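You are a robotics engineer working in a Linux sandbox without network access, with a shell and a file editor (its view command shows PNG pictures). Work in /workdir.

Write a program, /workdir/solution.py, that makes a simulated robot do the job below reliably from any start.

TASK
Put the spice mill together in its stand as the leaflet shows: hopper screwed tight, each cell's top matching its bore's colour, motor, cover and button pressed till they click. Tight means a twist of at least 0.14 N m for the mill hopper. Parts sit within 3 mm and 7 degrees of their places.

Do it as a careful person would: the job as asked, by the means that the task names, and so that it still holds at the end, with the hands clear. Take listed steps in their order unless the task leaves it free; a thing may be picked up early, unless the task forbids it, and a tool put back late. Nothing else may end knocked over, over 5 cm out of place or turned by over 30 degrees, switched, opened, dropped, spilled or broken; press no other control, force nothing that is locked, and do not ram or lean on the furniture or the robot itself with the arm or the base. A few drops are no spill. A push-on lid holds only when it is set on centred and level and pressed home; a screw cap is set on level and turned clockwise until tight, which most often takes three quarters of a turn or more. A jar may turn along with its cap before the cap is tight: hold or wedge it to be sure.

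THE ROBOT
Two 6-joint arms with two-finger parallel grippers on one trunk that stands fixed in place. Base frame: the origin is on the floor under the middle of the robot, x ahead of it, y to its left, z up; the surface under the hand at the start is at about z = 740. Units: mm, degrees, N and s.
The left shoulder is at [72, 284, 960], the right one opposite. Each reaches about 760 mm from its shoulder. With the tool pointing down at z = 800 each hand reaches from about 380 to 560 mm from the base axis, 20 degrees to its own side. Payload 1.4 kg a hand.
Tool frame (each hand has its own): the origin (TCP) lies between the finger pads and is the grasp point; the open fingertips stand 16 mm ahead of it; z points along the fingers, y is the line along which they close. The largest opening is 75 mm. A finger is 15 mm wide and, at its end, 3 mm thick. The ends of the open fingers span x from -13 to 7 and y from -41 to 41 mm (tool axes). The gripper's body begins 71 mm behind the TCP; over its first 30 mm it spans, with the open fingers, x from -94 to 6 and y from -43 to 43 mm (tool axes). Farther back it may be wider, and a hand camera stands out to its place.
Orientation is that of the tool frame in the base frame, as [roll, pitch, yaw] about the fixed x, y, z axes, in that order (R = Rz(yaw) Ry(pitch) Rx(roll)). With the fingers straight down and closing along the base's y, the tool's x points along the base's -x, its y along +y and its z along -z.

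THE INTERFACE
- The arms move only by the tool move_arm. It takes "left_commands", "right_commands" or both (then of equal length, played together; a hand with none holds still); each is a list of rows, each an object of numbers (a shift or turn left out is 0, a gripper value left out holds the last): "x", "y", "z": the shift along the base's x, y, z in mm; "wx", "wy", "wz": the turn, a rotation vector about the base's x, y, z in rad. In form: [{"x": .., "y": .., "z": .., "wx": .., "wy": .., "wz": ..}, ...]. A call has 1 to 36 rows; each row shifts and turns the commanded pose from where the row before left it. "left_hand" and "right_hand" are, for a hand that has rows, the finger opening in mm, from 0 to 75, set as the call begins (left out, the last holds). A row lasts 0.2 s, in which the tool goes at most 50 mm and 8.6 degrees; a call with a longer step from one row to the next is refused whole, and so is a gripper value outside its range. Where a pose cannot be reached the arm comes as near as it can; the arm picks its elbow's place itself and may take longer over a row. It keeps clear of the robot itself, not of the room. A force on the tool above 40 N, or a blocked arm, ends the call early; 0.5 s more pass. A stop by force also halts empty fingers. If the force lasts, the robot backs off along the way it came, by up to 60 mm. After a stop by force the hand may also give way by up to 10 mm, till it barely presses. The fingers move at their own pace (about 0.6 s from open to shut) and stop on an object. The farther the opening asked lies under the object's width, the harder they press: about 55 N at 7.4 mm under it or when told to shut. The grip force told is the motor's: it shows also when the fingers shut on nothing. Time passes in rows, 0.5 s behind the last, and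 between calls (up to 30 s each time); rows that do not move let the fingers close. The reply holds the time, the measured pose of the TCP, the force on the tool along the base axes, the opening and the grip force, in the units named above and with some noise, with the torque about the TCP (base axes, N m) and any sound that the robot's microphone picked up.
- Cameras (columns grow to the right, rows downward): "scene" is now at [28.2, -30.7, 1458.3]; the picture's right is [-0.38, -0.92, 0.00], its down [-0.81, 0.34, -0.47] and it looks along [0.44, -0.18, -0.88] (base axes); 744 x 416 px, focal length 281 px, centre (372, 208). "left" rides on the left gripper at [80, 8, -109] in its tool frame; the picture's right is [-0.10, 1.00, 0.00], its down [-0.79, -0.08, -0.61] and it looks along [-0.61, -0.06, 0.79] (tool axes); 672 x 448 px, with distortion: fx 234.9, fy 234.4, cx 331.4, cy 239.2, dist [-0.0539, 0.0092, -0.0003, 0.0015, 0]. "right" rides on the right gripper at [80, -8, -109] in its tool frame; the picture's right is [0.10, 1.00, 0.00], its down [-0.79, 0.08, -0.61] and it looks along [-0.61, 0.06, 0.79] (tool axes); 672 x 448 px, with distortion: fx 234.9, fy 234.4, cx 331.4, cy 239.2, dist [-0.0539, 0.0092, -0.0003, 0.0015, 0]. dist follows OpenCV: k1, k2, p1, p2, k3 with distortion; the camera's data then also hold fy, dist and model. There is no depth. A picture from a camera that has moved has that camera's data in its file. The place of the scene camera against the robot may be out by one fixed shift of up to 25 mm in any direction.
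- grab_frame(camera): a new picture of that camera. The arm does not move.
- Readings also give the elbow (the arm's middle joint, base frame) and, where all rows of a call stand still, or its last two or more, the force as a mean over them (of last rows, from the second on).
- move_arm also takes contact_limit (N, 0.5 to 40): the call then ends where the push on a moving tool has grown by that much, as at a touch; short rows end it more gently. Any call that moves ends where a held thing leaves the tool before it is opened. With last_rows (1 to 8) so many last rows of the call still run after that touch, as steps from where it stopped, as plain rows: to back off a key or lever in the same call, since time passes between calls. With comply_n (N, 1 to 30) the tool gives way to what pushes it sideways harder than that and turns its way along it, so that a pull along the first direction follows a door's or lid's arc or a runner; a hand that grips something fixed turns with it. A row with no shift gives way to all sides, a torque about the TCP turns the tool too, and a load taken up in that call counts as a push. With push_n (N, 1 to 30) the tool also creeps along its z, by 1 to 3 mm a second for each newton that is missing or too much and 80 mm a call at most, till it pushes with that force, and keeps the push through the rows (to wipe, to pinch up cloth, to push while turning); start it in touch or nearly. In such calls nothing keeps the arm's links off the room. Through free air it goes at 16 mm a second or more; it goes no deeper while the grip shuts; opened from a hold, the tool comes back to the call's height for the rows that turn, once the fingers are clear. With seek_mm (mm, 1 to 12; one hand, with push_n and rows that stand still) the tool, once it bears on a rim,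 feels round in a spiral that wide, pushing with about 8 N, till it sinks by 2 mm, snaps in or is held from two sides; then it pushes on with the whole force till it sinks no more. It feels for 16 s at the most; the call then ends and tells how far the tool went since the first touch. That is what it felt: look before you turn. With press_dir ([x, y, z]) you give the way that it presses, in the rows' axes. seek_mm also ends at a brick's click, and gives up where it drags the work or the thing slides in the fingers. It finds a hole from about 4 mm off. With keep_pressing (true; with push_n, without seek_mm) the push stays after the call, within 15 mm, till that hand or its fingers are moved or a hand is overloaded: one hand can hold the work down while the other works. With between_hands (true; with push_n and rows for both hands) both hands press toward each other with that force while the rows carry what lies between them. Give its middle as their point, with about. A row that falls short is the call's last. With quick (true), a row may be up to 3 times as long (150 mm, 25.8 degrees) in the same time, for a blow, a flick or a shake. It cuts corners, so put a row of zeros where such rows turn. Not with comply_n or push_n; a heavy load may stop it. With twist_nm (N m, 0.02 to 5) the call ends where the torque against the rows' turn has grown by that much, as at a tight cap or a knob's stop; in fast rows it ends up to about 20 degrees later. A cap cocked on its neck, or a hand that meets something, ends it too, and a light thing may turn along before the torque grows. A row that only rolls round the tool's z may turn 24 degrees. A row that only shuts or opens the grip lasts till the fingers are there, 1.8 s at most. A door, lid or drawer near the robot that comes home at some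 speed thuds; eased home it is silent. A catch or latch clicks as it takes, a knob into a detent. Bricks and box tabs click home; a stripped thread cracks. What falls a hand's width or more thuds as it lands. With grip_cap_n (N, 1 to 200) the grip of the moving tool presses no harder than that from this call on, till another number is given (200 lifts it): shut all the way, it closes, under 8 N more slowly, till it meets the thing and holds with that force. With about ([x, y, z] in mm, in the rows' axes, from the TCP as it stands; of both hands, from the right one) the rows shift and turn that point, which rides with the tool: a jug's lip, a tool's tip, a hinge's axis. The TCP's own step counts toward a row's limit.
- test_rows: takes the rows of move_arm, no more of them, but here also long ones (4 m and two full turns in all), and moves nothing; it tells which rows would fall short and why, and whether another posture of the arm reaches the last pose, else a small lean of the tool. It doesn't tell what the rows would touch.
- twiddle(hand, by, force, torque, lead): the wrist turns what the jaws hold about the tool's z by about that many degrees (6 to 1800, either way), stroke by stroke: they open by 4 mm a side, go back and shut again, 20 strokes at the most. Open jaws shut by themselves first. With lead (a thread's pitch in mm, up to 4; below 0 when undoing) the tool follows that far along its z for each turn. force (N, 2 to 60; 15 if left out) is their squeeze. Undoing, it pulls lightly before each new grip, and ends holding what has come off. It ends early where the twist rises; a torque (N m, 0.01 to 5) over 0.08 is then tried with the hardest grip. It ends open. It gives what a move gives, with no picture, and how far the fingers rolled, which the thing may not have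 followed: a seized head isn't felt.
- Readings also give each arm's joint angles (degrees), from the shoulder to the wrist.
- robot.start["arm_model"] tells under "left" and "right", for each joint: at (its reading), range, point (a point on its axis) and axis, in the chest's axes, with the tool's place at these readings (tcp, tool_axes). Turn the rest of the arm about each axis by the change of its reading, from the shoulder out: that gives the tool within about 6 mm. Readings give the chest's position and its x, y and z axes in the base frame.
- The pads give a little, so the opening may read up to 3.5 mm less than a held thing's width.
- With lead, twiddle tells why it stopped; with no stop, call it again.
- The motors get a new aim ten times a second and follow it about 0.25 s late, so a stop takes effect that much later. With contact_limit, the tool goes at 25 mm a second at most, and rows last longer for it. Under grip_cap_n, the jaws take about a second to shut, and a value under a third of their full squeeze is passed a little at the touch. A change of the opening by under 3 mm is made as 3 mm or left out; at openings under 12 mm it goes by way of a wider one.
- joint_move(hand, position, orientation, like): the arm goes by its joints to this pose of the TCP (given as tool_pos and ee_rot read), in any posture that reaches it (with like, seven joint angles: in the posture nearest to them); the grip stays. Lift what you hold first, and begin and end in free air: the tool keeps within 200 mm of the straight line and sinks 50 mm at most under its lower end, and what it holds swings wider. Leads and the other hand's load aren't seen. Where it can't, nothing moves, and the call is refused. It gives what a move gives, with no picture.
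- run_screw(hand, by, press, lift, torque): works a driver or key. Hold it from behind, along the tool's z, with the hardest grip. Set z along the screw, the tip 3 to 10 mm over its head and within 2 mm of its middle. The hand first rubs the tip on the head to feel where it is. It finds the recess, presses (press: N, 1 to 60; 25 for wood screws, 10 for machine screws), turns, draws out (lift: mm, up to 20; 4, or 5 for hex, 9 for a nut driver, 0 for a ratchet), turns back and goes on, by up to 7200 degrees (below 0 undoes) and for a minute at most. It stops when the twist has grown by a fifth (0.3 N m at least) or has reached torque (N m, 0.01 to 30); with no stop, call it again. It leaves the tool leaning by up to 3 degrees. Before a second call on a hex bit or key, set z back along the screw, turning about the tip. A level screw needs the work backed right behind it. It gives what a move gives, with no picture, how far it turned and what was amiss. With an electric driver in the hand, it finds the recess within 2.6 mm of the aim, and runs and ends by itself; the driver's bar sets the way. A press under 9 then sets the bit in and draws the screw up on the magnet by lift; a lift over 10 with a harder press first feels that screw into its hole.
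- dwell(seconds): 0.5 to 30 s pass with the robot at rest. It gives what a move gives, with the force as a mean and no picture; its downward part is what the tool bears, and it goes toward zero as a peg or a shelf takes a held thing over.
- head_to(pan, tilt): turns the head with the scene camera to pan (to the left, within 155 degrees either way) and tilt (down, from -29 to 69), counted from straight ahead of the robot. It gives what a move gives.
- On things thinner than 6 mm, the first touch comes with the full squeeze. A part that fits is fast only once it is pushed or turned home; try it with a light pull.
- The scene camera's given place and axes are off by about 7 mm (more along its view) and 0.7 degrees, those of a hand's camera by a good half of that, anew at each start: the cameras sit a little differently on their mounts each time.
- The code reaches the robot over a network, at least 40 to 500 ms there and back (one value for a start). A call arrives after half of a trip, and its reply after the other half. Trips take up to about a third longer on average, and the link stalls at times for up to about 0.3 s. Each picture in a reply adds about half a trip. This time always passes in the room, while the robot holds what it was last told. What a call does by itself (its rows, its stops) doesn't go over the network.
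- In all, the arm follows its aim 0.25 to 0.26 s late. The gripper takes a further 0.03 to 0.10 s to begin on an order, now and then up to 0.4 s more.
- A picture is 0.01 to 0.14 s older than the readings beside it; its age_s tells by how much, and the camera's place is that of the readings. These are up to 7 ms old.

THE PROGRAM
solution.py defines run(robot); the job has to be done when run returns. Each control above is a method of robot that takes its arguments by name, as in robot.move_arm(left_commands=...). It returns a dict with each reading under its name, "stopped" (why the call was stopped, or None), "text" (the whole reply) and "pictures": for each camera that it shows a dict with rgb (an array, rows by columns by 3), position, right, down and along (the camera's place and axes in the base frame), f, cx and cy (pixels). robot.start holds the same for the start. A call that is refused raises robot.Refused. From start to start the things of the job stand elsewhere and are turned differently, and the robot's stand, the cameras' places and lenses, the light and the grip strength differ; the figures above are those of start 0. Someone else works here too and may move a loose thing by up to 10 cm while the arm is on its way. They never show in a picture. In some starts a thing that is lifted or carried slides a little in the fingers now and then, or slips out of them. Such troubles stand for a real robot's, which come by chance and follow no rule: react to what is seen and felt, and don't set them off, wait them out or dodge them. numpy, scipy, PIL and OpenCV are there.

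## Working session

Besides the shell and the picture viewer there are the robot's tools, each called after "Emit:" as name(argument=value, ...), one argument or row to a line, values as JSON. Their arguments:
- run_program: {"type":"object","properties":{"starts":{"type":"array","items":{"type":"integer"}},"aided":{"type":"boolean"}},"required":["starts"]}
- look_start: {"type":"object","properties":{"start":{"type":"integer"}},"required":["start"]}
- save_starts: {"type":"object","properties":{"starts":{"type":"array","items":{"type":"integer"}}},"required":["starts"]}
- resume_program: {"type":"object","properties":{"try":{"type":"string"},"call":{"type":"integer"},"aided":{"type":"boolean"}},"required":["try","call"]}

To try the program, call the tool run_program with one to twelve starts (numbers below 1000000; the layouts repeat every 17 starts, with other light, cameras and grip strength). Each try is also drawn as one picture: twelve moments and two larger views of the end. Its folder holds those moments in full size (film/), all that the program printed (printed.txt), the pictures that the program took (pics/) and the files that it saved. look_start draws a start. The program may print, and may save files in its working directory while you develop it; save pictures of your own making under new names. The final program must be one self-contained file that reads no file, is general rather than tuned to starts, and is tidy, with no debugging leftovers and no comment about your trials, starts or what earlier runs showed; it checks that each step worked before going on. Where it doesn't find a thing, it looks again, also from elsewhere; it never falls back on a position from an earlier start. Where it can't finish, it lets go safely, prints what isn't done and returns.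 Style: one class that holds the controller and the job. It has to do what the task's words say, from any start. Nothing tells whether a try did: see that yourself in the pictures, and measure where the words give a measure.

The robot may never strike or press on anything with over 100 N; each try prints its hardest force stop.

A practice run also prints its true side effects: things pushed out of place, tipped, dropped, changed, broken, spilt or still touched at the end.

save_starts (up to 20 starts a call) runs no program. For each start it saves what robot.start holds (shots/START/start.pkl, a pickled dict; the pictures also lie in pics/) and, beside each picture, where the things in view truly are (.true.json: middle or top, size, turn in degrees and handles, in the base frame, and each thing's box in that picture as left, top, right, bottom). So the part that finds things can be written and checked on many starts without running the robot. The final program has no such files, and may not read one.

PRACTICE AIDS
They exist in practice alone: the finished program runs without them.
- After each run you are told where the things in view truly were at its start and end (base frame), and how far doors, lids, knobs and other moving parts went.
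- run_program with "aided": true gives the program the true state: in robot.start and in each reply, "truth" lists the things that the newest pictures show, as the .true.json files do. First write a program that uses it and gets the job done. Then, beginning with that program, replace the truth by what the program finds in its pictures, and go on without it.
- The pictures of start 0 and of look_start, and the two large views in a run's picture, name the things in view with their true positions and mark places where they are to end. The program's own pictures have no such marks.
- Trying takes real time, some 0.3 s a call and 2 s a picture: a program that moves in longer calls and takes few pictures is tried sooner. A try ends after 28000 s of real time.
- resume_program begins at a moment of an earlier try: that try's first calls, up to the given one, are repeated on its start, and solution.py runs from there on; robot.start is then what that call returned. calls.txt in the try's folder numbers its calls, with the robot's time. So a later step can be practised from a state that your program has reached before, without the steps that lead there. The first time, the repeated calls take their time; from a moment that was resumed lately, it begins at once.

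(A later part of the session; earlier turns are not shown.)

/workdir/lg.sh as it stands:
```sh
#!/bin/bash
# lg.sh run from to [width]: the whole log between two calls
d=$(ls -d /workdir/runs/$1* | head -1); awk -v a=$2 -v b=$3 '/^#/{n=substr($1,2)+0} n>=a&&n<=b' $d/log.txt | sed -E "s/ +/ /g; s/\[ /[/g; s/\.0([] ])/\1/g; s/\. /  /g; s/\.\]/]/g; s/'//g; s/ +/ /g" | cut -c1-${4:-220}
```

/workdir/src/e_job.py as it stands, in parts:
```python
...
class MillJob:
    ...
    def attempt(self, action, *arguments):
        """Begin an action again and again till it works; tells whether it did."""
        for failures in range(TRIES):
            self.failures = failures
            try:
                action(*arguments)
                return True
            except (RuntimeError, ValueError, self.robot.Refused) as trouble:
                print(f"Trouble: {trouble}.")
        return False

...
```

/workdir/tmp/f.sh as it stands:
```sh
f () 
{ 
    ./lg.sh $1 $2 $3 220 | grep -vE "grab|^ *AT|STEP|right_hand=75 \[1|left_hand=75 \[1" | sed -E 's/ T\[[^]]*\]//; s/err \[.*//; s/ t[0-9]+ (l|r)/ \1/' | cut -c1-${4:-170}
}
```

Emit:
run_program(
  starts=[47,115,42,102,50,51,52,53,54,55],
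  aided=true,
)

```text
start 47: the program ran to its end; ended at 1086 s after 537 calls; force stops 0; side effects: none; picture: runs/048_start47/film.png
truly, at the start (base frame, mm): mill stand middle [568.0, 47.0, 751.0], turned -78.0 degrees; mill foot middle [582.0, 258.0, 762.0], turned 116.0 degrees; grinding cone middle [473.0, 157.0, 773.0], turned -72.0 degrees; battery cell middle [462.0, -70.0, 755.0], turned -95.0 degrees; battery cell middle [460.0, -104.0, 755.0], turned -95.0 degrees; battery cell middle [457.0, -138.0, 755.0], turned -95.0 degrees; battery cell middle [454.0, -172.0, 755.0], turned -95.0 degrees; mill hopper middle [379.0, 196.0, 760.0], turned 131.0 degrees; motor unit middle [691.0, 32.0, 769.0], turned 151.0 degrees; mill cover middle [611.0, -127.0, 765.0], turned 15.0 degrees; mill button middle [343.0, 47.0, 747.0], turned -1.0 degrees; cell rest middle [458.0, -121.0, 747.0], turned -95.0 degrees; whipping paddle middle [480.0, -385.0, 769.0], turned -75.0 degrees; drive spindle middle [450.0, -483.0, 777.0], turned -90.0 degrees
truly, at the end (base frame, mm): mill stand middle [321.0, -62.0, 751.0], turned -112.0 degrees; mill foot middle [321.0, -63.0, 770.0], turned 54.0 degrees; grinding cone middle [320.0, -64.0, 793.0], turned -159.0 degrees; mill hopper middle [321.0, -63.0, 804.0], turned -140.0 degrees; motor unit middle [321.0, -63.0, 846.0], turned 123.0 degrees; mill cover middle [321.0, -63.0, 869.0], turned -132.0 degrees; mill button middle [321.0, -63.0, 909.0], turned 6.0 degrees; drive spindle middle [450.0, -483.0, 777.0], turned -90.0 degrees; food pusher middle [450.0, -619.0, 767.0], turned -90.0 degrees; paddle knob middle [450.0, -550.0, 748.0], turned 180.0 degrees
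built 11

start 115: the program ran to its end; ended at 1081 s after 561 calls; force stops 0; side effects: none; picture: runs/048_start115/film.png
truly, at the start (base frame, mm): mill stand middle [568.0, 47.0, 751.0], turned -78.0 degrees; mill foot middle [582.0, 258.0, 762.0], turned 116.0 degrees; grinding cone middle [473.0, 157.0, 773.0], turned -72.0 degrees; battery cell middle [462.0, -70.0, 755.0], turned -95.0 degrees; battery cell middle [460.0, -104.0, 755.0], turned -95.0 degrees; battery cell middle [457.0, -138.0, 755.0], turned -95.0 degrees; battery cell middle [454.0, -172.0, 755.0], turned -95.0 degrees; mill hopper middle [379.0, 196.0, 760.0], turned 131.0 degrees; motor unit middle [691.0, 32.0, 769.0], turned 151.0 degrees; mill cover middle [611.0, -127.0, 765.0], turned 15.0 degrees; mill button middle [343.0, 47.0, 747.0], turned -1.0 degrees; drive spindle middle [450.0, -483.0, 777.0], turned -90.0 degrees; whipping paddle middle [480.0, -385.0, 769.0], turned -75.0 degrees; paddle knob middle [450.0, -550.0, 748.0], turned 180.0 degrees; food pusher middle [450.0, -619.0, 767.0], turned -90.0 degrees; cell rest middle [458.0, -121.0, 747.0], turned -95.0 degrees
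truly, at the end (base frame, mm): mill stand middle [322.0, -64.0, 751.0], turned -102.0 degrees; mill foot middle [322.0, -64.0, 770.0], turned 25.0 degrees; grinding cone middle [322.0, -64.0, 793.0], turned -143.0 degrees; mill hopper middle [322.0, -64.0, 804.0], turned -144.0 degrees; motor unit middle [322.0, -64.0, 846.0], turned 123.0 degrees; mill cover middle [322.0, -64.0, 869.0], turned -122.0 degrees; mill button middle [322.0, -64.0, 909.0], turned -43.0 degrees; drive spindle middle [450.0, -483.0, 777.0], turned -90.0 degrees; food pusher middle [450.0, -619.0, 767.0], turned -90.0 degrees; paddle knob middle [450.0, -550.0, 748.0], turned 180.0 degrees
built 11

start 42: the program ran to its end; ended at 1056 s after 463 calls; force stops 0; side effects: none; picture: runs/048_start42/film.png
truly, at the start (base frame, mm): mill stand middle [363.0, 201.0, 751.0], turned 122.0 degrees; mill foot middle [519.0, 206.0, 762.0], turned 144.0 degrees; grinding cone middle [617.0, 202.0, 773.0], turned -53.0 degrees; battery cell middle [468.0, -7.0, 755.0], turned -93.0 degrees; battery cell middle [466.0, -41.0, 755.0], turned -93.0 degrees; battery cell middle [464.0, -75.0, 755.0], turned -93.0 degrees; battery cell middle [462.0, -109.0, 755.0], turned -93.0 degrees; mill hopper middle [567.0, 293.0, 760.0], turned 115.0 degrees; motor unit middle [556.0, 24.0, 769.0], turned -50.0 degrees; mill cover middle [572.0, -81.0, 765.0], turned 105.0 degrees; mill button middle [305.0, 6.0, 747.0], turned -170.0 degrees; drive spindle middle [450.0, -433.0, 777.0], turned -90.0 degrees; paddle knob middle [450.0, -500.0, 748.0], turned 180.0 degrees; food pusher middle [450.0, -569.0, 767.0], turned -90.0 degrees; whipping paddle middle [480.0, -335.0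, 769.0], turned -75.0 degrees; processor base middle [575.0, -521.0, 807.0], turned -90.0 degrees
truly, at the end (base frame, mm): mill stand middle [344.0, -85.0, 751.0], turned 39.0 degrees; mill foot middle [344.0, -85.0, 770.0], turned 80.0 degrees; grinding cone middle [344.0, -85.0, 793.0], turned -167.0 degrees; battery cell middle [474.0, -20.0, 755.0], turned -100.0 degrees; battery cell middle [335.0, -77.0, 870.0], turned -52.0 degrees; battery cell middle [353.0, -93.0, 870.0], turned -35.0 degrees; battery cell middle [454.0, -120.0, 755.0], turned -100.0 degrees; mill hopper middle [344.0, -85.0, 804.0], turned -143.0 degrees; motor unit middle [344.0, -85.0, 846.0], turned -84.0 degrees; mill cover middle [572.0, -81.0, 765.0], turned 105.0 degrees; mill button middle [305.0, 6.0, 747.0], turned -170.0 degrees; food pusher middle [450.0, -569.0, 767.0], turned -90.0 degrees; drive spindle middle [450.0, -433.0, 777.0], turned -90.0 degrees; paddle knob middle [450.0, -500.0, 748.0], turned 180.0 degrees
built 7

start 102: the program ran to its end; ended at 1024 s after 529 calls; force stops 0; side effects: none; picture: runs/048_start102/film.png
truly, at the start (base frame, mm): mill stand middle [375.0, -142.0, 751.0], turned 112.0 degrees; mill foot middle [668.0, -267.0, 762.0], turned 116.0 degrees; grinding cone middle [421.0, -452.0, 773.0], turned 97.0 degrees; battery cell middle [259.0, -291.0, 755.0], turned -104.0 degrees; battery cell middle [251.0, -324.0, 755.0], turned -104.0 degrees; battery cell middle [243.0, -357.0, 755.0], turned -104.0 degrees; battery cell middle [235.0, -390.0, 755.0], turned -104.0 degrees; mill hopper middle [397.0, -377.0, 760.0], turned 115.0 degrees; motor unit middle [538.0, -232.0, 769.0], turned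 -101.0 degrees; mill cover middle [326.0, -532.0, 765.0], turned -109.0 degrees; mill button middle [409.0, -586.0, 747.0], turned -30.0 degrees; whipping paddle middle [103.0, -576.0, 769.0], turned -120.0 degrees; drive spindle middle [12.0, -624.0, 777.0], turned -135.0 degrees; processor lid middle [237.0, -682.0, 765.0], turned 135.0 degrees; processor base middle [38.0, -775.0, 807.0], turned -135.0 degrees; cell rest middle [247.0, -341.0, 747.0], turned -104.0 degrees
truly, at the end (base frame, mm): mill stand middle [339.0, -69.0, 751.0], turned 120.0 degrees; mill foot middle [339.0, -69.0, 770.0], turned 105.0 degrees; grinding cone middle [339.0, -69.0, 793.0], turned 138.0 degrees; mill hopper middle [339.0, -69.0, 804.0], turned -26.0 degrees; motor unit middle [339.0, -69.0, 846.0], turned -57.0 degrees; mill cover middle [339.0, -69.0, 869.0], turned -141.0 degrees; mill button middle [339.0, -69.0, 909.0], turned 59.0 degrees; whipping paddle middle [103.0, -576.0, 769.0], turned -120.0 degrees; drive spindle middle [12.0, -624.0, 777.0], turned -135.0 degrees; processor base middle [38.0, -775.0, 807.0], turned -135.0 degrees; processor lid middle [237.0, -682.0, 765.0], turned 135.0 degrees; paddle knob middle [-35.0, -672.0, 748.0], turned 135.0 degrees; cell rest middle [243.0, -339.0, 747.0], turned -102.0 degrees; food pusher middle [-84.0, -721.0, 767.0], turned -135.0 degrees
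built 11

start 50: the program ran to its end; ended at 1077 s after 568 calls; force stops 0; side effects: none; picture: runs/048_start50/film.png
truly, at the start (base frame, mm): mill stand middle [390.0, 84.0, 751.0], turned -112.0 degrees; mill foot middle [593.0, -15.0, 762.0], turned 179.0 degrees; grinding cone middle [564.0, 186.0, 773.0], turned -58.0 degrees; battery cell middle [361.0, -46.0, 755.0], turned -61.0 degrees; battery cell middle [377.0, -76.0, 755.0], turned -61.0 degrees; battery cell middle [394.0, -105.0, 755.0], turned -61.0 degrees; battery cell middle [411.0, -135.0, 755.0], turned -61.0 degrees; mill hopper middle [551.0, 78.0, 760.0], turned -129.0 degrees; motor unit middle [663.0, -134.0, 769.0], turned -47.0 degrees; mill cover middle [658.0, 152.0, 765.0], turned -11.0 degrees; mill button middle [667.0, 0.0, 747.0], turned -96.0 degrees; cell rest middle [386.0, -91.0, 747.0], turned -61.0 degrees; whipping paddle middle [480.0, -385.0, 769.0], turned -75.0 degrees; drive spindle middle [450.0, -483.0, 777.0], turned -90.0 degrees
truly, at the end (base frame, mm): mill stand middle [340.0, 90.0, 751.0], turned -78.0 degrees; mill foot middle [340.0, 90.0, 770.0], turned 167.0 degrees; mill hopper middle [340.0, 90.0, 804.0], turned 10.0 degrees; motor unit middle [340.0, 90.0, 846.0], turned -6.0 degrees; mill cover middle [340.0, 90.0, 869.0], turned -123.0 degrees; mill button middle [340.0, 90.0, 909.0], turned -108.0 degrees; drive spindle middle [450.0, -483.0, 777.0], turned -90.0 degrees; food pusher middle [450.0, -619.0, 767.0], turned -90.0 degrees; paddle knob middle [450.0, -550.0, 748.0], turned 180.0 degrees
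built 11

start 51: the program ran to its end; ended at 1172 s after 563 calls; force stops 0; side effects: none; picture: runs/048_start51/film.png
truly, at the start (base frame, mm): mill stand middle [375.0, -142.0, 751.0], turned 112.0 degrees; mill foot middle [668.0, -267.0, 762.0], turned 116.0 degrees; grinding cone middle [421.0, -452.0, 773.0], turned 97.0 degrees; battery cell middle [259.0, -291.0, 755.0], turned -104.0 degrees; battery cell middle [251.0, -324.0, 755.0], turned -104.0 degrees; battery cell middle [243.0, -357.0, 755.0], turned -104.0 degrees; battery cell middle [235.0, -390.0, 755.0], turned -104.0 degrees; mill hopper middle [397.0, -377.0, 760.0], turned 115.0 degrees; motor unit middle [538.0, -232.0, 769.0], turned -101.0 degrees; mill cover middle [326.0, -532.0, 765.0], turned -109.0 degrees; mill button middle [409.0, -586.0, 747.0], turned -30.0 degrees; whipping paddle middle [103.0, -576.0, 769.0], turned -120.0 degrees; drive spindle middle [12.0, -624.0, 777.0], turned -135.0 degrees; processor lid middle [237.0, -682.0, 765.0], turned 135.0 degrees; processor base middle [38.0, -775.0, 807.0], turned -135.0 degrees; cell rest middle [247.0, -341.0, 747.0], turned -104.0 degrees
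truly, at the end (base frame, mm): mill stand middle [339.0, -67.0, 751.0], turned 108.0 degrees; mill foot middle [339.0, -67.0, 770.0], turned 139.0 degrees; grinding cone middle [339.0, -67.0, 793.0], turned 86.0 degrees; mill hopper middle [339.0, -67.0, 804.0], turned -34.0 degrees; motor unit middle [339.0, -67.0, 846.0], turned -77.0 degrees; mill cover middle [339.0, -67.0, 869.0], turned -112.0 degrees; mill button middle [339.0, -67.0, 909.0], turned 64.0 degrees; whipping paddle middle [103.0, -576.0, 769.0], turned -120.0 degrees; drive spindle middle [12.0, -624.0, 777.0], turned -135.0 degrees; processor base middle [38.0, -775.0, 807.0], turned -135.0 degrees; processor lid middle [237.0, -682.0, 765.0], turned 135.0 degrees; paddle knob middle [-35.0, -672.0, 748.0], turned 135.0 degrees; cell rest middle [244.0, -336.0, 747.0], turned -103.0 degrees; food pusher middle [-84.0, -721.0, 767.0], turned -135.0 degrees
built 11

start 52: the program ran to its end; ended at 1228 s after 601 calls; force stops 0; side effects: none; picture: runs/048_start52/film.png
truly, at the start (base frame, mm): mill stand middle [522.0, 139.0, 751.0], turned -87.0 degrees; mill foot middle [633.0, 14.0, 762.0], turned -2.0 degrees; grinding cone middle [502.0, 270.0, 773.0], turned 55.0 degrees; battery cell middle [473.0, -12.0, 755.0], turned -96.0 degrees; battery cell middle [470.0, -45.0, 755.0], turned -96.0 degrees; battery cell middle [467.0, -79.0, 755.0], turned -96.0 degrees; battery cell middle [463.0, -113.0, 755.0], turned -96.0 degrees; mill hopper middle [370.0, -64.0, 760.0], turned 130.0 degrees; motor unit middle [559.0, -66.0, 769.0], turned 151.0 degrees; mill cover middle [630.0, 190.0, 765.0], turned -82.0 degrees; mill button middle [400.0,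 147.0, 747.0], turned 8.0 degrees; drive spindle middle [450.0, -433.0, 777.0], turned -90.0 degrees; paddle knob middle [450.0, -500.0, 748.0], turned 180.0 degrees; food pusher middle [450.0, -569.0, 767.0], turned -90.0 degrees; whipping paddle middle [480.0, -335.0, 769.0], turned -75.0 degrees; processor base middle [575.0, -521.0, 807.0], turned -90.0 degrees
truly, at the end (base frame, mm): mill stand middle [322.0, 62.0, 751.0], turned -99.0 degrees; mill foot middle [321.0, 62.0, 770.0], turned -135.0 degrees; grinding cone middle [321.0, 62.0, 793.0], turned -71.0 degrees; mill hopper middle [321.0, 62.0, 804.0], turned -81.0 degrees; motor unit middle [321.0, 62.0, 846.0], turned -175.0 degrees; mill cover middle [321.0, 62.0, 869.0], turned 147.0 degrees; mill button middle [321.0, 62.0, 909.0], turned -1.0 degrees; food pusher middle [450.0, -569.0, 767.0], turned -90.0 degrees; drive spindle middle [450.0, -433.0, 777.0], turned -90.0 degrees; paddle knob middle [450.0, -500.0, 748.0], turned 180.0 degrees
built 11

start 53: the program ran to its end; ended at 1398 s after 657 calls; force stops 0; side effects: none; picture: runs/048_start53/film.png
truly, at the start (base frame, mm): mill stand middle [632.0, 31.0, 751.0], turned -50.0 degrees; mill foot middle [489.0, 76.0, 762.0], turned 12.0 degrees; grinding cone middle [398.0, 95.0, 773.0], turned -33.0 degrees; battery cell middle [454.0, -63.0, 755.0], turned -86.0 degrees; battery cell middle [456.0, -97.0, 755.0], turned -86.0 degrees; battery cell middle [459.0, -131.0, 755.0], turned -86.0 degrees; battery cell middle [461.0, -165.0, 755.0], turned -86.0 degrees; mill hopper middle [481.0, 167.0, 760.0], turned 43.0 degrees; motor unit middle [596.0, -182.0, 769.0], turned -134.0 degrees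; mill cover middle [599.0, 160.0, 765.0], turned 168.0 degrees; mill button middle [283.0, 137.0, 747.0], turned -101.0 degrees; drive spindle middle [450.0, -433.0, 777.0], turned -90.0 degrees; paddle knob middle [450.0, -500.0, 748.0], turned 180.0 degrees; food pusher middle [450.0, -569.0, 767.0], turned -90.0 degrees; whipping paddle middle [480.0, -335.0, 769.0], turned -75.0 degrees; processor base middle [575.0, -521.0, 807.0], turned -90.0 degrees
truly, at the end (base frame, mm): mill stand middle [323.0, -41.0, 751.0], turned -104.0 degrees; mill foot middle [323.0, -41.0, 770.0], turned -14.0 degrees; grinding cone middle [323.0, -41.0, 793.0], turned -37.0 degrees; mill hopper middle [323.0, -41.0, 804.0], turned 177.0 degrees; motor unit middle [323.0, -41.0, 846.0], turned -66.0 degrees; mill cover middle [323.0, -41.0, 869.0], turned 119.0 degrees; mill button middle [323.0, -41.0, 909.0], turned 166.0 degrees; food pusher middle [450.0, -569.0, 767.0], turned -90.0 degrees; drive spindle middle [450.0, -433.0, 777.0], turned -90.0 degrees; paddle knob middle [450.0, -500.0, 748.0], turned 180.0 degrees
built 11

start 54: the program ran to its end; ended at 1087 s after 511 calls; force stops 0; side effects: none; picture: runs/048_start54/film.png
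truly, at the start (base frame, mm): mill stand middle [615.0, 106.0, 751.0], turned -17.0 degrees; mill foot middle [597.0, -120.0, 762.0], turned -29.0 degrees; grinding cone middle [331.0, 270.0, 773.0], turned 163.0 degrees; battery cell middle [492.0, 16.0, 755.0], turned -95.0 degrees; battery cell middle [489.0, -18.0, 755.0], turned -95.0 degrees; battery cell middle [486.0, -52.0, 755.0], turned -95.0 degrees; battery cell middle [483.0, -86.0, 755.0], turned -95.0 degrees; mill hopper middle [541.0, 228.0, 760.0], turned 3.0 degrees; motor unit middle [355.0, 185.0, 769.0], turned 57.0 degrees; mill cover middle [354.0, -65.0, 765.0], turned 165.0 degrees; mill button middle [497.0, 110.0, 747.0], turned 0.0 degrees; drive spindle middle [450.0, -383.0, 777.0], turned -90.0 degrees; food pusher middle [450.0, -519.0, 767.0], turned -90.0 degrees; paddle knob middle [450.0, -450.0, 748.0], turned 180.0 degrees; whipping paddle middle [480.0, -285.0, 769.0], turned -75.0 degrees; processor base middle [575.0, -471.0, 807.0], turned -90.0 degrees
truly, at the end (base frame, mm): mill stand middle [316.0, 71.0, 751.0], turned -26.0 degrees; mill foot middle [316.0, 70.0, 770.0], turned -27.0 degrees; mill hopper middle [316.0, 70.0, 804.0], turned 83.0 degrees; motor unit middle [316.0, 70.0, 846.0], turned 5.0 degrees; mill cover middle [316.0, 70.0, 869.0], turned -139.0 degrees; mill button middle [316.0, 70.0, 909.0], turned -40.0 degrees; food pusher middle [450.0, -519.0, 767.0], turned -90.0 degrees; paddle knob middle [450.0, -450.0, 748.0], turned 180.0 degrees; drive spindle middle [450.0, -383.0, 777.0], turned -90.0 degrees
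built 11

start 55: the program ran to its end; ended at 1166 s after 551 calls; force stops 0; side effects: none; picture: runs/048_start55/film.png
truly, at the start (base frame, mm): mill stand middle [588.0, 339.0, 751.0], turned 92.0 degrees; mill foot middle [640.0, 151.0, 762.0], turned -152.0 degrees; grinding cone middle [428.0, 331.0, 773.0], turned -102.0 degrees; battery cell middle [393.0, 142.0, 755.0], turned -66.0 degrees; battery cell middle [407.0, 111.0, 755.0], turned -66.0 degrees; battery cell middle [421.0, 80.0, 755.0], turned -66.0 degrees; battery cell middle [436.0, 49.0, 755.0], turned -66.0 degrees; mill hopper middle [582.0, 64.0, 760.0], turned 133.0 degrees; motor unit middle [540.0, 186.0, 769.0], turned 100.0 degrees; mill cover middle [571.0, -49.0, 765.0], turned -151.0 degrees; mill button middle [488.0, 301.0, 747.0], turned 110.0 degrees; drive spindle middle [450.0, -383.0, 777.0], turned -90.0 degrees; paddle knob middle [450.0, -450.0, 748.0], turned 180.0 degrees; whipping paddle middle [480.0, -285.0, 769.0], turned -75.0 degrees; food pusher middle [450.0, -519.0, 767.0], turned -90.0 degrees; cell rest middle [414.0, 95.0, 747.0], turned -66.0 degrees
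truly, at the end (base frame, mm): mill stand middle [317.0, -47.0, 751.0], turned 72.0 degrees; mill foot middle [317.0, -48.0, 770.0], turned 147.0 degrees; grinding cone middle [317.0, -48.0, 793.0], turned -159.0 degrees; mill hopper middle [317.0, -48.0, 804.0], turned -118.0 degrees; motor unit middle [317.0, -48.0, 846.0], turned 82.0 degrees; mill cover middle [317.0, -48.0, 869.0], turned -121.0 degrees; mill button middle [317.0, -48.0, 909.0], turned 84.0 degrees; food pusher middle [450.0, -519.0, 767.0], turned -90.0 degrees; paddle knob middle [450.0, -450.0, 748.0], turned 180.0 degrees; drive spindle middle [450.0, -383.0, 777.0], turned -90.0 degrees
built 11
```

```bash
cd /workdir; for d in runs/048_*; do echo "== $d: $(grep PRINT $d/log.txt | sed 's/PRINT //; s/Trouble: //' | uniq -c | tr -s ' ' | tr '\n' '|' | cut -c1-700)"; done; grep -n "STEP" runs/048_start42/log.txt | tail -18
```

```text
== runs/048_start102:  1 The mill is put together.|
== runs/048_start115:  1 The mill is put together.|
== runs/048_start42:  3 no way to grasp the cell.| 1 the fingers did not close on the cell.| 1 no way to grasp the cell.| 2 the fingers did not close on the cell.| 1 no way to grasp the cell.| 1 the fingers did not close on the cell.| 10 no way to grasp the cell.| 2 the fingers did not close on the cell.| 5 no way to grasp the cell.| 1 Not done: cell2, cell3, cover, button|
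== runs/048_start47:  1 the cell slipped out of the fingers.| 1 The mill is put together.|
== runs/048_start50:  1 The mill is put together.|
== runs/048_start51:  1 the cover slipped out of the fingers.| 1 The mill is put together.|
== runs/048_start52:  1 The mill is put together.|
== runs/048_start53:  2 the cell slipped out of the fingers.| 1 the button slipped out of the fingers.| 1 The mill is put together.|
== runs/048_start54:  1 The mill is put together.|
== runs/048_start55:  1 The mill is put together.|
418:STEP cell0_274 real 782 cpu 112
426:STEP cell0_278 real 794 cpu 113
434:STEP cell0_282 real 804 cpu 114
519:STEP cell1_339 real 892 cpu 124
590:STEP cell2_387 real 976 cpu 133
599:STEP cell2_392 real 991 cpu 136
607:STEP cell2_396 real 1002 cpu 137
615:STEP cell2_400 real 1013 cpu 139
623:STEP cell2_404 real 1023 cpu 140
631:STEP cell2_408 real 1034 cpu 141
643:STEP cell2_414 real 1047 cpu 143
655:STEP cell2_420 real 1061 cpu 144
673:STEP cell2_431 real 1079 cpu 145
692:STEP cell2_442 real 1098 cpu 148
701:STEP cell2_446 real 1109 cpu 152
709:STEP cell2_450 real 1120 cpu 153
717:STEP cell2_454 real 1129 cpu 154
725:STEP cell2_458 real 1140 cpu 156
```

View /workdir/runs/048_start42/film.png

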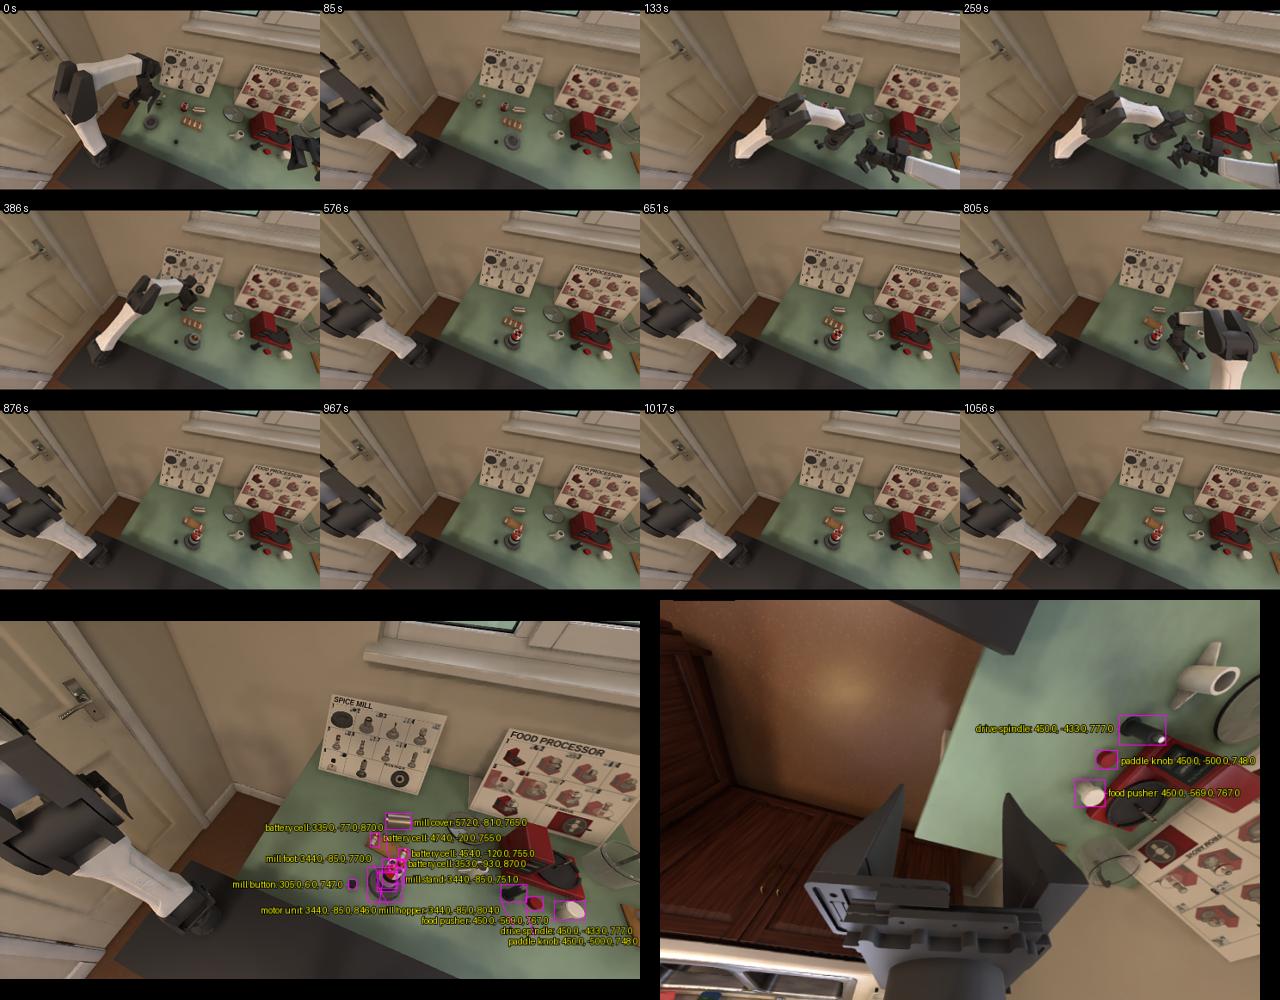

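```bash
cd /workdir && grep -n "STEP" runs/048_start42/log.txt | head -16; source tmp/f.sh; f 048_start42 385 445 200 | grep -v "^#" | head -60; sed -n 1,12p runs/048_start42/log.txt | sed -E 's/ +/ /g' | cut -c1-420
```

```text
1:STEP stand_0 real 1 cpu 1
45:STEP foot_33 real 191 cpu 33
105:STEP cone_72 real 269 cpu 43
149:STEP hopper_99 real 334 cpu 49
233:STEP motor_163 real 479 cpu 58
289:STEP cell0_204 real 624 cpu 90
298:STEP cell0_208 real 635 cpu 93
306:STEP cell0_212 real 647 cpu 94
314:STEP cell0_216 real 660 cpu 96
332:STEP cell0_227 real 681 cpu 97
345:STEP cell0_233 real 698 cpu 100
363:STEP cell0_244 real 715 cpu 101
382:STEP cell0_255 real 737 cpu 104
391:STEP cell0_259 real 749 cpu 107
409:STEP cell0_270 real 769 cpu 109
418:STEP cell0_274 real 782 cpu 112
 locate left [stand, foot, cone, hopper, motor, cell0] m 0.75 moved [-0.4 -1.8 -0.2] axis [0.3 0.4 57.3] truth [344 -85 751] t0 y39 est-truth [-0.8 -3.6 0.3] 
 PROUD cell1 0 m 0.79ok tilt 0.3 truth [335 -77 870] t0 y-52 est-truth [-0.4 -3.2 0.2]
 locate right [cell2] m 0.76 moved [2.7 3.5 -0.1] axis [56.6 -8.7 0.1] truth [456 -115 755] t90 y-98 est-truth [0.4 -0.9 -0.1] 
PRINT Trouble: no way to grasp the cell.
 locate right [cell2] m 0.76 moved [-0.3 0.1 -0 ] axis [56.6 -9.1 0.1] truth [456 -115 755] t90 y-98 est-truth [0.1 -0.8 -0.1] 
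PRINT Trouble: no way to grasp the cell.
 locate right [cell2] m 0.73 moved [0.7 0.4 -0 ] axis [56.6 -8.7 0.2] truth [456 -115 755] t90 y-98 est-truth [0.8 -0.4 -0.2] 
PRINT Trouble: no way to grasp the cell.
 locate right [cell2] m 0.71 moved [-0 0.5 -0 ] axis [56.7 -8.5 0.2] truth [456 -115 755] t90 y-98 est-truth [0.8 0 -0.2] 
PRINT Trouble: no way to grasp the cell.
 locate right [cell2] m 0.80 moved [-0.8 -0.3 -0 ] axis [56.6 -9 0.2] truth [456 -115 755] t90 y-98 est-truth [0 -0.3 -0.2] 
PRINT Trouble: no way to grasp the cell.
 plan cell2 right pitch 0 yaw -9 0.0s
 locate right [cell2] m 0.79 moved [-0.3 -1.4 0 ] axis [56.7 -8.5 0.2] truth [456 -115 755] t90 y-98 est-truth [-0.3 -1.7 -0.2] 
 locate right [cell2] m 0.74 moved [0.4 1.4 0 ] axis [56.5 -9.5 0.2] truth [456 -115 755] t90 y-98 est-truth [0.1 -0.3 -0.2] 
PRINT Trouble: no way to grasp the cell.
 plan cell2 right pitch 0 yaw -10 0.0s
 locate right [cell2] m 0.77 moved [-0.6 -1.6 -0 ] axis [56.6 -8.6 0.2] truth [456 -115 755] t90 y-98 est-truth [-0.6 -2 -0.2] 
 locate right [cell2] m 0.73 moved [1.2 1.3 0 ] axis [56.5 -9.2 0.2] truth [456 -115 755] t90 y-98 est-truth [0.6 -0.7 -0.2] 
PRINT Trouble: no way to grasp the cell.
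 plan cell2 right pitch 0 yaw -9 0.0s
 locate right [cell2] m 0.81 moved [-1.4 -0.6 -0 ] axis [56.7 -8.4 0.3] truth [456 -115 755] t90 y-98 est-truth [-0.8 -1.3 -0.2] 
 plan cell2 right pitch 0 yaw -8 0.0s
 locate right [cell2] m 0.81 moved [-0.1 0.5 0 ] axis [56.7 -8.2 0.2] truth [456 -115 755] t90 y-98 est-truth [-0.9 -0.8 -0.2] 
PRINT Trouble: the fingers did not close on the cell.
 DETECT 0s scene lost [] cell2 [452 -119] [-2.6 -1.8 -0.2]; cell3 [470 -17] [-0.8 -1.3 0 ]
 plan cell2 right pitch 0 yaw -6 0.0s
 locate right [cell2] m 0.79 moved [1.4 0.3 -0 ] axis [56.6 -8.8 0.3] truth [455 -117 755] t90 y-99 est-truth [-1.2 -1.5 -0.2] 
 plan cell2 right pitch 0 yaw -9 0.0s
 locate right [cell2] m 0.83 moved [0.5 -0.7 0 ] axis [56.6 -8.7 0.2] truth [455 -117 755] t90 y-99 est-truth [-0.6 -2.1 -0.2] 
PRINT Trouble: the fingers did not close on the cell.
 DETECT 0s scene lost [] cell2 [452 -125] [-2.4 -4.6 -0.2]; cell3 [473 -21] [-1.3 -0.6 0 ]
STEP stand_0 real 1 cpu 1
#1 t4 left=15 left_hand=75.0 [129.8 540.6 1018.9] [179.7 0.0 -104.9] F[0.0 0.3 -0.2] T[-0.02 -0.01 -0.01] g74.9/0.1
#2 t7 right=11 right_hand=75.0 [130.0 -540.2 1019.8] [-179.9 0.2 105.2] F[-0.1 1.0 -0.4] T[0.02 0.01 -0.02] g74.9/0.0
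#3 grab scene pic 0
 DETECT 118s scene lost [] stand [359. 231.] [-3.7 29.6 0. ]; foot [518. 236.] [-1. 30.3 -0. ]; cone [617. 230.] [-0.3 28.4 -0. ]; hopper [569. 326.] [ 1.6 33. -0. ]; motor [553. 50.] [-2.9 26.3 -0. ]; cell0 [458. -49.] [-7.5 -7.9 0. ]; cell1 [461. -15.] [-7. -8.1 0. ]; cell2 [457. -83.] [-7.4 -8.4 0. ]; cell3 [463. 19.] [-5.2 25.9 0. ]; cover [568. -55.] [-4. 26. 0.5]; button [299. 33.] [-5.6 26.5 -0. ]
#4 t37 left=22 left_hand=75.0 [310.7 298.2 788.5] [-179.6 29.7 130.5] F[0.02 -0.15 0.59] T[0.01 -0.01 -0.02] g74.9/0.1
#5 grab left pic 1
 locate left ['stand'] m 0.80 moved [ 6. -26.1 -0.3] axis [-0. 0. 57.3] truth [363. 201. 751.] t0 y122.0 est-truth [ 2.3 3.5 -0.3] err [-1.3 0.9 -0.9 0.5 0.4 0.3]
#6 t42 left=19 left_hand=75.0 [133.6 539.7 1019.9] [-179.2 0.4 -105.7] F[-0.3 -0.4 -0.6] T[-0.02 -0.02 0.01] g74.9/0.0
#7 grab scene pic 2
 plan stand left pitch 20 yaw -30 2.1s
#8 t49 left=20 left_hand=75.0 [333.7 179.8 840.2] [-179.5 20.2 150.4] F[0.0 -0.12 0.59] T[0.01 0.04 -0.03] g74.9/0.2
```

```bash
cd /workdir && cat ds.py | head -40; sed -n 1,86p src/c_find.py; sed -n 140,256p src/c_find.py
```

```text
import sys,glob,re,pickle,numpy as np
N={'foot':'mill foot','cone':'grinding cone','hopper':'mill hopper','motor':'motor unit','cell':'battery cell','cover':'mill cover','button':'mill button'}
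for d in sorted(glob.glob(f'/workdir/runs/{sys.argv[1]}*')):
    print('==',d.split('/')[-1]); out=''; on=False; tb=False; msgs=[]
    for l in open(d+'/log.txt'):
        l=re.sub(r' +',' ',l.strip())
        if l.startswith('#'):
            c=l.split()[0]
            if 'leant' in l: out+=' LEANT'+c
            elif 'force' in l.lower() and 'contact_limit' not in l: out+=' FORCE'+c
            if on==1 and 'grab scene' in l:
                T=[t for t in pickle.load(open(d+'/scene%03d.pkl'%int(l.split()[-1]),'rb'))[1] or [] if t['name']==N[kn] and (kn!='cell' or t['centre'][2]!=755)]
                t=min(T,key=lambda t:np.linalg.norm(np.array(t['centre'])-p)) if T else None
                out+=' (%d,%d,%d t%d)'%(*t['centre'],t['tilt']) if t else ' (?)'; on=2
        elif l.startswith('DROP'): kn=l.split()[1].rstrip('0123'); p=np.array(l.split('[')[1].strip(']').split(),float); out+=' | '+kn+c; on=1
        elif l.startswith('load') and on: out+='+'
        elif l.startswith('DETECT') and ' hand ' in l: out+='d'
        elif l.startswith('PRINT') and 'Trouble' in l:
            m=l.split(':',1)[1]; k=next((b for a,b in (('slipped','slip'),('not quite','quite'),('seemed','refute'),('nowhere','nowhere'),('no way to','nograsp'),('no free','noway'),('no room','noroom'),('not close','noclose'),("can't be held",'canthold'),('not get','notget'),('no place','noplace'),('reach','reach')) if a in m),m)
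            out+=' !'+k+(c if k not in out[out.rfind('|'):] else '')
        elif l.startswith('RESULT'): out+=' '+' '.join(l.split()[2:3])+(' '+l.split()[-1] if 'BAD' in l else ''); on=False
        elif l.startswith('Traceback'): tb=True
        elif l.startswith('END'): out+=' '+l
        elif tb and not l.startswith(('locate','load')): msgs.append(l)
    print(re.sub(r'( !\w+)(\1)+',lambda m:m.group(1)+'*%d'%(len(m.group(0))//len(m.group(1))),out),*msgs[-4:])


# ---------------------------------------------------------------- finding things anywhere on the table

TONES = np.array([[0.17, 0.17, 0.17], [-1.75, 3.5, -1.75], [0.75, 0, -0.75]], np.float32)  # light, green, warm
MERIT = {"motor": 0.62, "stand": 0.58, "button": 0.7, "cell": 0.58, "cone": 0.55, "foot": 0.66, "hopper": 0.53,
         "cover": 0.62}                         # the least that counts as found
MATCH = 0.36                                    # the least share of a part's edges that has to be seen from close by
TILE = 150
GRID = np.stack(np.mgrid[100:860:10, -850:660:10, TABLE:TABLE + 400:10], -1)
REST = 8                                        # height of a cell's underside on its wooden rest


def tones(rgb):
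    return np.log(np.asarray(rgb, np.float32) + 15) @ TONES.T


def tamed(difference):
    """A difference of tones as its direction and its size, neither of which grows past a bound."""
    size = (difference ** 2).sum(-1, keepdims=True)
    return np.dstack([difference / np.sqrt(size + 0.25), 1.3 * size / (size + 0.06)]).astype(np.float32)


def contrast(view):
    """How each pixel differs in tone from the bare table around it, and which pixels show bare table."""
    tone = tones(view.sharp)
    bare = (tone[..., 1] > 0.4) & (view.blind == 0)
    usual = np.median(tone[bare], 0) if bare.any() else tones(COLOURS["table"])
    possible = (abs(tone - usual) < [0.5, 0.28, 0.25]).all(2) & (view.blind == 0)
    table, allowed = usual, np.array([0.35, 0.2, 0.15])
    for _ in range(3):
        weight = ndimage.binary_opening((abs(tone - table) < allowed).all(2) & possible, iterations=3)
        weight = weight.astype(np.float32)[..., None]
        blurred = cv2.GaussianBlur(np.dstack([tone * weight, weight]), (0, 0), 12)
        table, allowed = (blurred[..., :3] + 1e-4 * usual) / (blurred[..., 3:] + 1e-4), np.array([0.15, 0.16, 0.12])
    return tamed(tone - table), (abs(tone - table) < allowed).all(2) & possible


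def changes(before, after):
    """Which pixels differ between two views from the same place."""
    one, other = (tones(cv2.GaussianBlur(view.rgb, (0, 0), 1.2)) for view in (before, after))
    difference = other - one
    return norm(difference - np.median(difference, (0, 1)), axis=2) > 0.11


def standing(part):
    return [shift(z=TABLE) @ turn(z=yaw) for yaw in range(0, 180, 20 if part == "motor" else 180)]


def toppled(part):
    return [settled(part, turn(z=yaw) @ turn(y=90) @ shift(z=-HEIGHT[part] / 2)) for yaw in range(0, 360, 15)]


def attitudes(part):
    """The ways a part may rest at the table's origin as it is laid out."""
    if part == "cell":
        return [shift(z=REST) @ pose for pose in toppled(part)]
    return toppled(part) if part == "cover" else standing(part)


def upset(part):
    """The other ways it may rest there."""
    inverted = [shift(z=TABLE + HEIGHT[part]) @ turn(x=180)]
    return inverted + standing(part) * (part in ("cell", "cover")) + toppled(part) * (part not in ("stand", "cover"))


def leaning(part):
    """Ways it may rest there against something else."""
    poses = [turn(z=yaw) @ turn(y=tilt) @ shift(z=-HEIGHT[part] / 2) for yaw in range(0, 360, 30)
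             for tilt in ((70, 110) if HEIGHT[part] > 3 * RADIUS[part] else (25, 65, 115, 155))]
    return [shift(z=TABLE - lowest(part, pose)) @ pose for pose in poses]


def variants(name, pose):
    """The poses that are easily mistaken for this one: the motor in another spin, a lying part in another heading."""
    if name == "motor":
        return [pose @ turn(z=spin) for spin in range(0, 180, 20)]
    yaws = (0, -9, 9, -18, 18) if lying(pose) else (0,)
    return [moved(pose, np.r_[0, 0, 0, 0, 0, yaw], middle(name, pose)) for yaw in yaws]


def end_for_end(name, pose):
    return pose @ shift(z=BULK[kind(name)]) @ turn(x=180)


def on_rest(name, pose):
    pose, match, _ = fit(view, group, pose, np.diag([3, 3, 0.01, 0.01, 0.01, 5]) ** 2, tries=1)
    return 0.6 * score + 0.4 * match, pose


def search(view, difference, group, poses):
    """Where on the table a group of parts seems to be, in one of the given poses: (merit, pose) pairs."""
    name = group[0][0]

    def near(pose, reach):
        bodies = [(part, pose @ place) for part, place in group]
        return [(score, frame(way) @ pose) for score, way in likeness(view, difference, bodies, reach)]

    def distinct(hits, count):
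        best = []
        for score, pose in sorted(hits, key=lambda hit: -hit[0]):
            if len(best) < count and all(norm(middle(name, pose) - middle(name, other)) > 22 for _, other in best):
                best.append((score, pose))
        return best

    hits, best = [], []
    for spot in np.mgrid[240:700:TILE, -650:450:TILE, TABLE:TABLE + 1].reshape(3, -1).T:
        sight = spot - view.eye
        if 150 < norm(sight) < -3 * sight[2] and angle(sight, view.pose[:3, 2]) < 55:
            hits += [hit for pose in shift(*spot[:2]) @ np.array(poses) for hit in near(pose, TILE / 2)]
    for _, rough in distinct(hits, 10):
        best += [hit for pose in shift(*middle(name, rough)[:2]) @ np.array(poses) for hit in near(pose, 8)]
    return [rated(view, group, *hit) for hit in distinct(best, 7)]


def silhouette(view, name, pose, margin):
    """The pixels that a part covers, with a margin."""
    mask = np.zeros(view.blind.shape, np.uint8)
    hull = cv2.convexHull(np.rint(project(view, apply(pose, rims(name)))).astype(np.int32))
    cv2.fillConvexPoly(mask, hull, 1)
    return cv2.polylines(mask, [hull], True, 1, 2 * margin) > 0


def chart(view, difference, free):
    """From the pixels that show free table: the distance to foreign things in GRID, and the room on the table."""
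    wood = tamed(tones([[COLOURS["wood"]]]) - tones(COLOURS["table"]))
    flat = ndimage.binary_dilation(ndimage.binary_opening(norm(difference - wood, axis=2) < 0.3), iterations=5)
    taken = ndimage.binary_closing(ndimage.binary_opening(~free), iterations=2, border_value=1)
    at = indices(view, project(view, GRID))
    ground = ndimage.binary_opening(~taken[at][..., 0], iterations=3)
    table = np.zeros(ground.shape, np.uint8)
    cv2.fillConvexPoly(table, cv2.convexHull(np.argwhere(ground)[:, ::-1].astype(np.int32)), 1)
    raised = (taken & ~flat)[at] & ndimage.binary_erosion(table, iterations=2, border_value=0)[..., None]
    solid = np.logical_and.accumulate(raised & (GRID[..., 2] < TABLE + 200), 2)
    solid[-1] = True
    return ndimage.distance_transform_edt(~solid, 10) - 5, ndimage.distance_transform_edt(~taken[at][..., 0], 10) - 5


def socket_turned(view, pose):
    """Whether the button's socket, a dark spot on one of its faces, is seen to be where this pose does not have it."""
    sight = unit(apply(inv(pose), view.eye) - [0, 0, HEIGHT["button"] / 2])
    top, bearings = sight[2] > 0, np.arange(24) * np.pi / 12
    spots = [apply(pose, np.c_[radius * np.cos(bearings), radius * np.sin(bearings), np.full(24, top * 13.6)])
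             for radius in (2, 8.5)]
    if abs(sight[2]) < 0.42 or not sees(view, spots[0]).all():
        return False
    inner, outer = (np.median(view.sharp[indices(view, project(view, ring))].mean(1)) for ring in spots)
    return (inner < 0.82 * outer) == top


def other_attitude(view, part, guess, spread, others):
    """The pose of a fallen part if a close view shows that it rests otherwise than guessed, else None."""
    small = halved(view)
    difference = contrast(small)[0]

    def alike(pose, reach):
        return (likeness(small, difference, [(part, pose)], reach) or [(0.1, np.zeros(3))])[0]

    def trial(start, covariance):
        pose, match, _ = fit(view, [(part, np.eye(4))], start, covariance, others, 3)
        return match + alike(pose, 1)[0], pose

    def best_of(poses, doubt):
        hits = sorted(((*alike(pose, 20), pose) for pose in shift(*centre[:2]) @ np.array(poses)),
                      key=lambda hit: -hit[0])
        return max((trial(frame(way) @ pose, np.diag(doubt) ** 2) for rank, (_, way, pose) in enumerate(hits)
                    if rank < 7 or abs(pose[2, 2]) > 0.99), key=lambda result: result[0])

    merit, pose = trial(guess, spread)
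    centre = middle(part, pose if merit > 0.9 else guess)
    options = [(merit + 0.06, pose), trial(end_for_end(part, pose), spread),
               best_of(attitudes(part) + upset(part), [5, 5, 3, 2, 2, 8])]
    if max(merit for merit, _ in options) < 1.15:
        merit, pose = best_of(leaning(part), [5, 5, 3, 8, 8, 8])
        options.append((merit - 0.1, pose))
    pose = max(options, key=lambda option: option[0])[1]
    if part == "button":
        pose = end_for_end(part, pose) if pose[:3, 2] @ guess[:3, 2] < 0 else pose
        pose = end_for_end(part, pose) if socket_turned(view, pose) else pose
    return pose if angle(pose[:3, 2], guess[:3, 2]) > 12 else None


def fit_loose(view, part, guess, spread, others, rough, flips):
    """Like fit, for a part on the table, judged by its edges and its tones; also gives the guess that led there."""
    small = halved(view)
    difference = contrast(small)[0]

    def trial(start, origin, covariance):
        pose, match, left = fit(view, [(part, np.eye(4))], start, covariance, others)
        alike = likeness(small, difference, [(part, pose)], 1) if match > MATCH / 2 else []
        rating = (match + (alike[0][0] if alike else 0.1)) / 2
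        merit = rating - norm(middle(part, pose) - middle(part, guess)) ** 2 / 20000
        return merit, pose, max(match, rating), left, origin

    origins = [guess, end_for_end(part, guess)][:1 + flips]
    starts = [start for origin in origins for start in variants(part, origin)] if rough else [guess]
    best = max((trial(start, start, spread) for start in starts), key=lambda result: result[0])
    if rough and flips:
        flipped = trial(end_for_end(part, best[1]), end_for_end(part, best[4]), spread / 9)
        best = max(best, flipped, key=lambda result: result[0])
    return best[1:]
```

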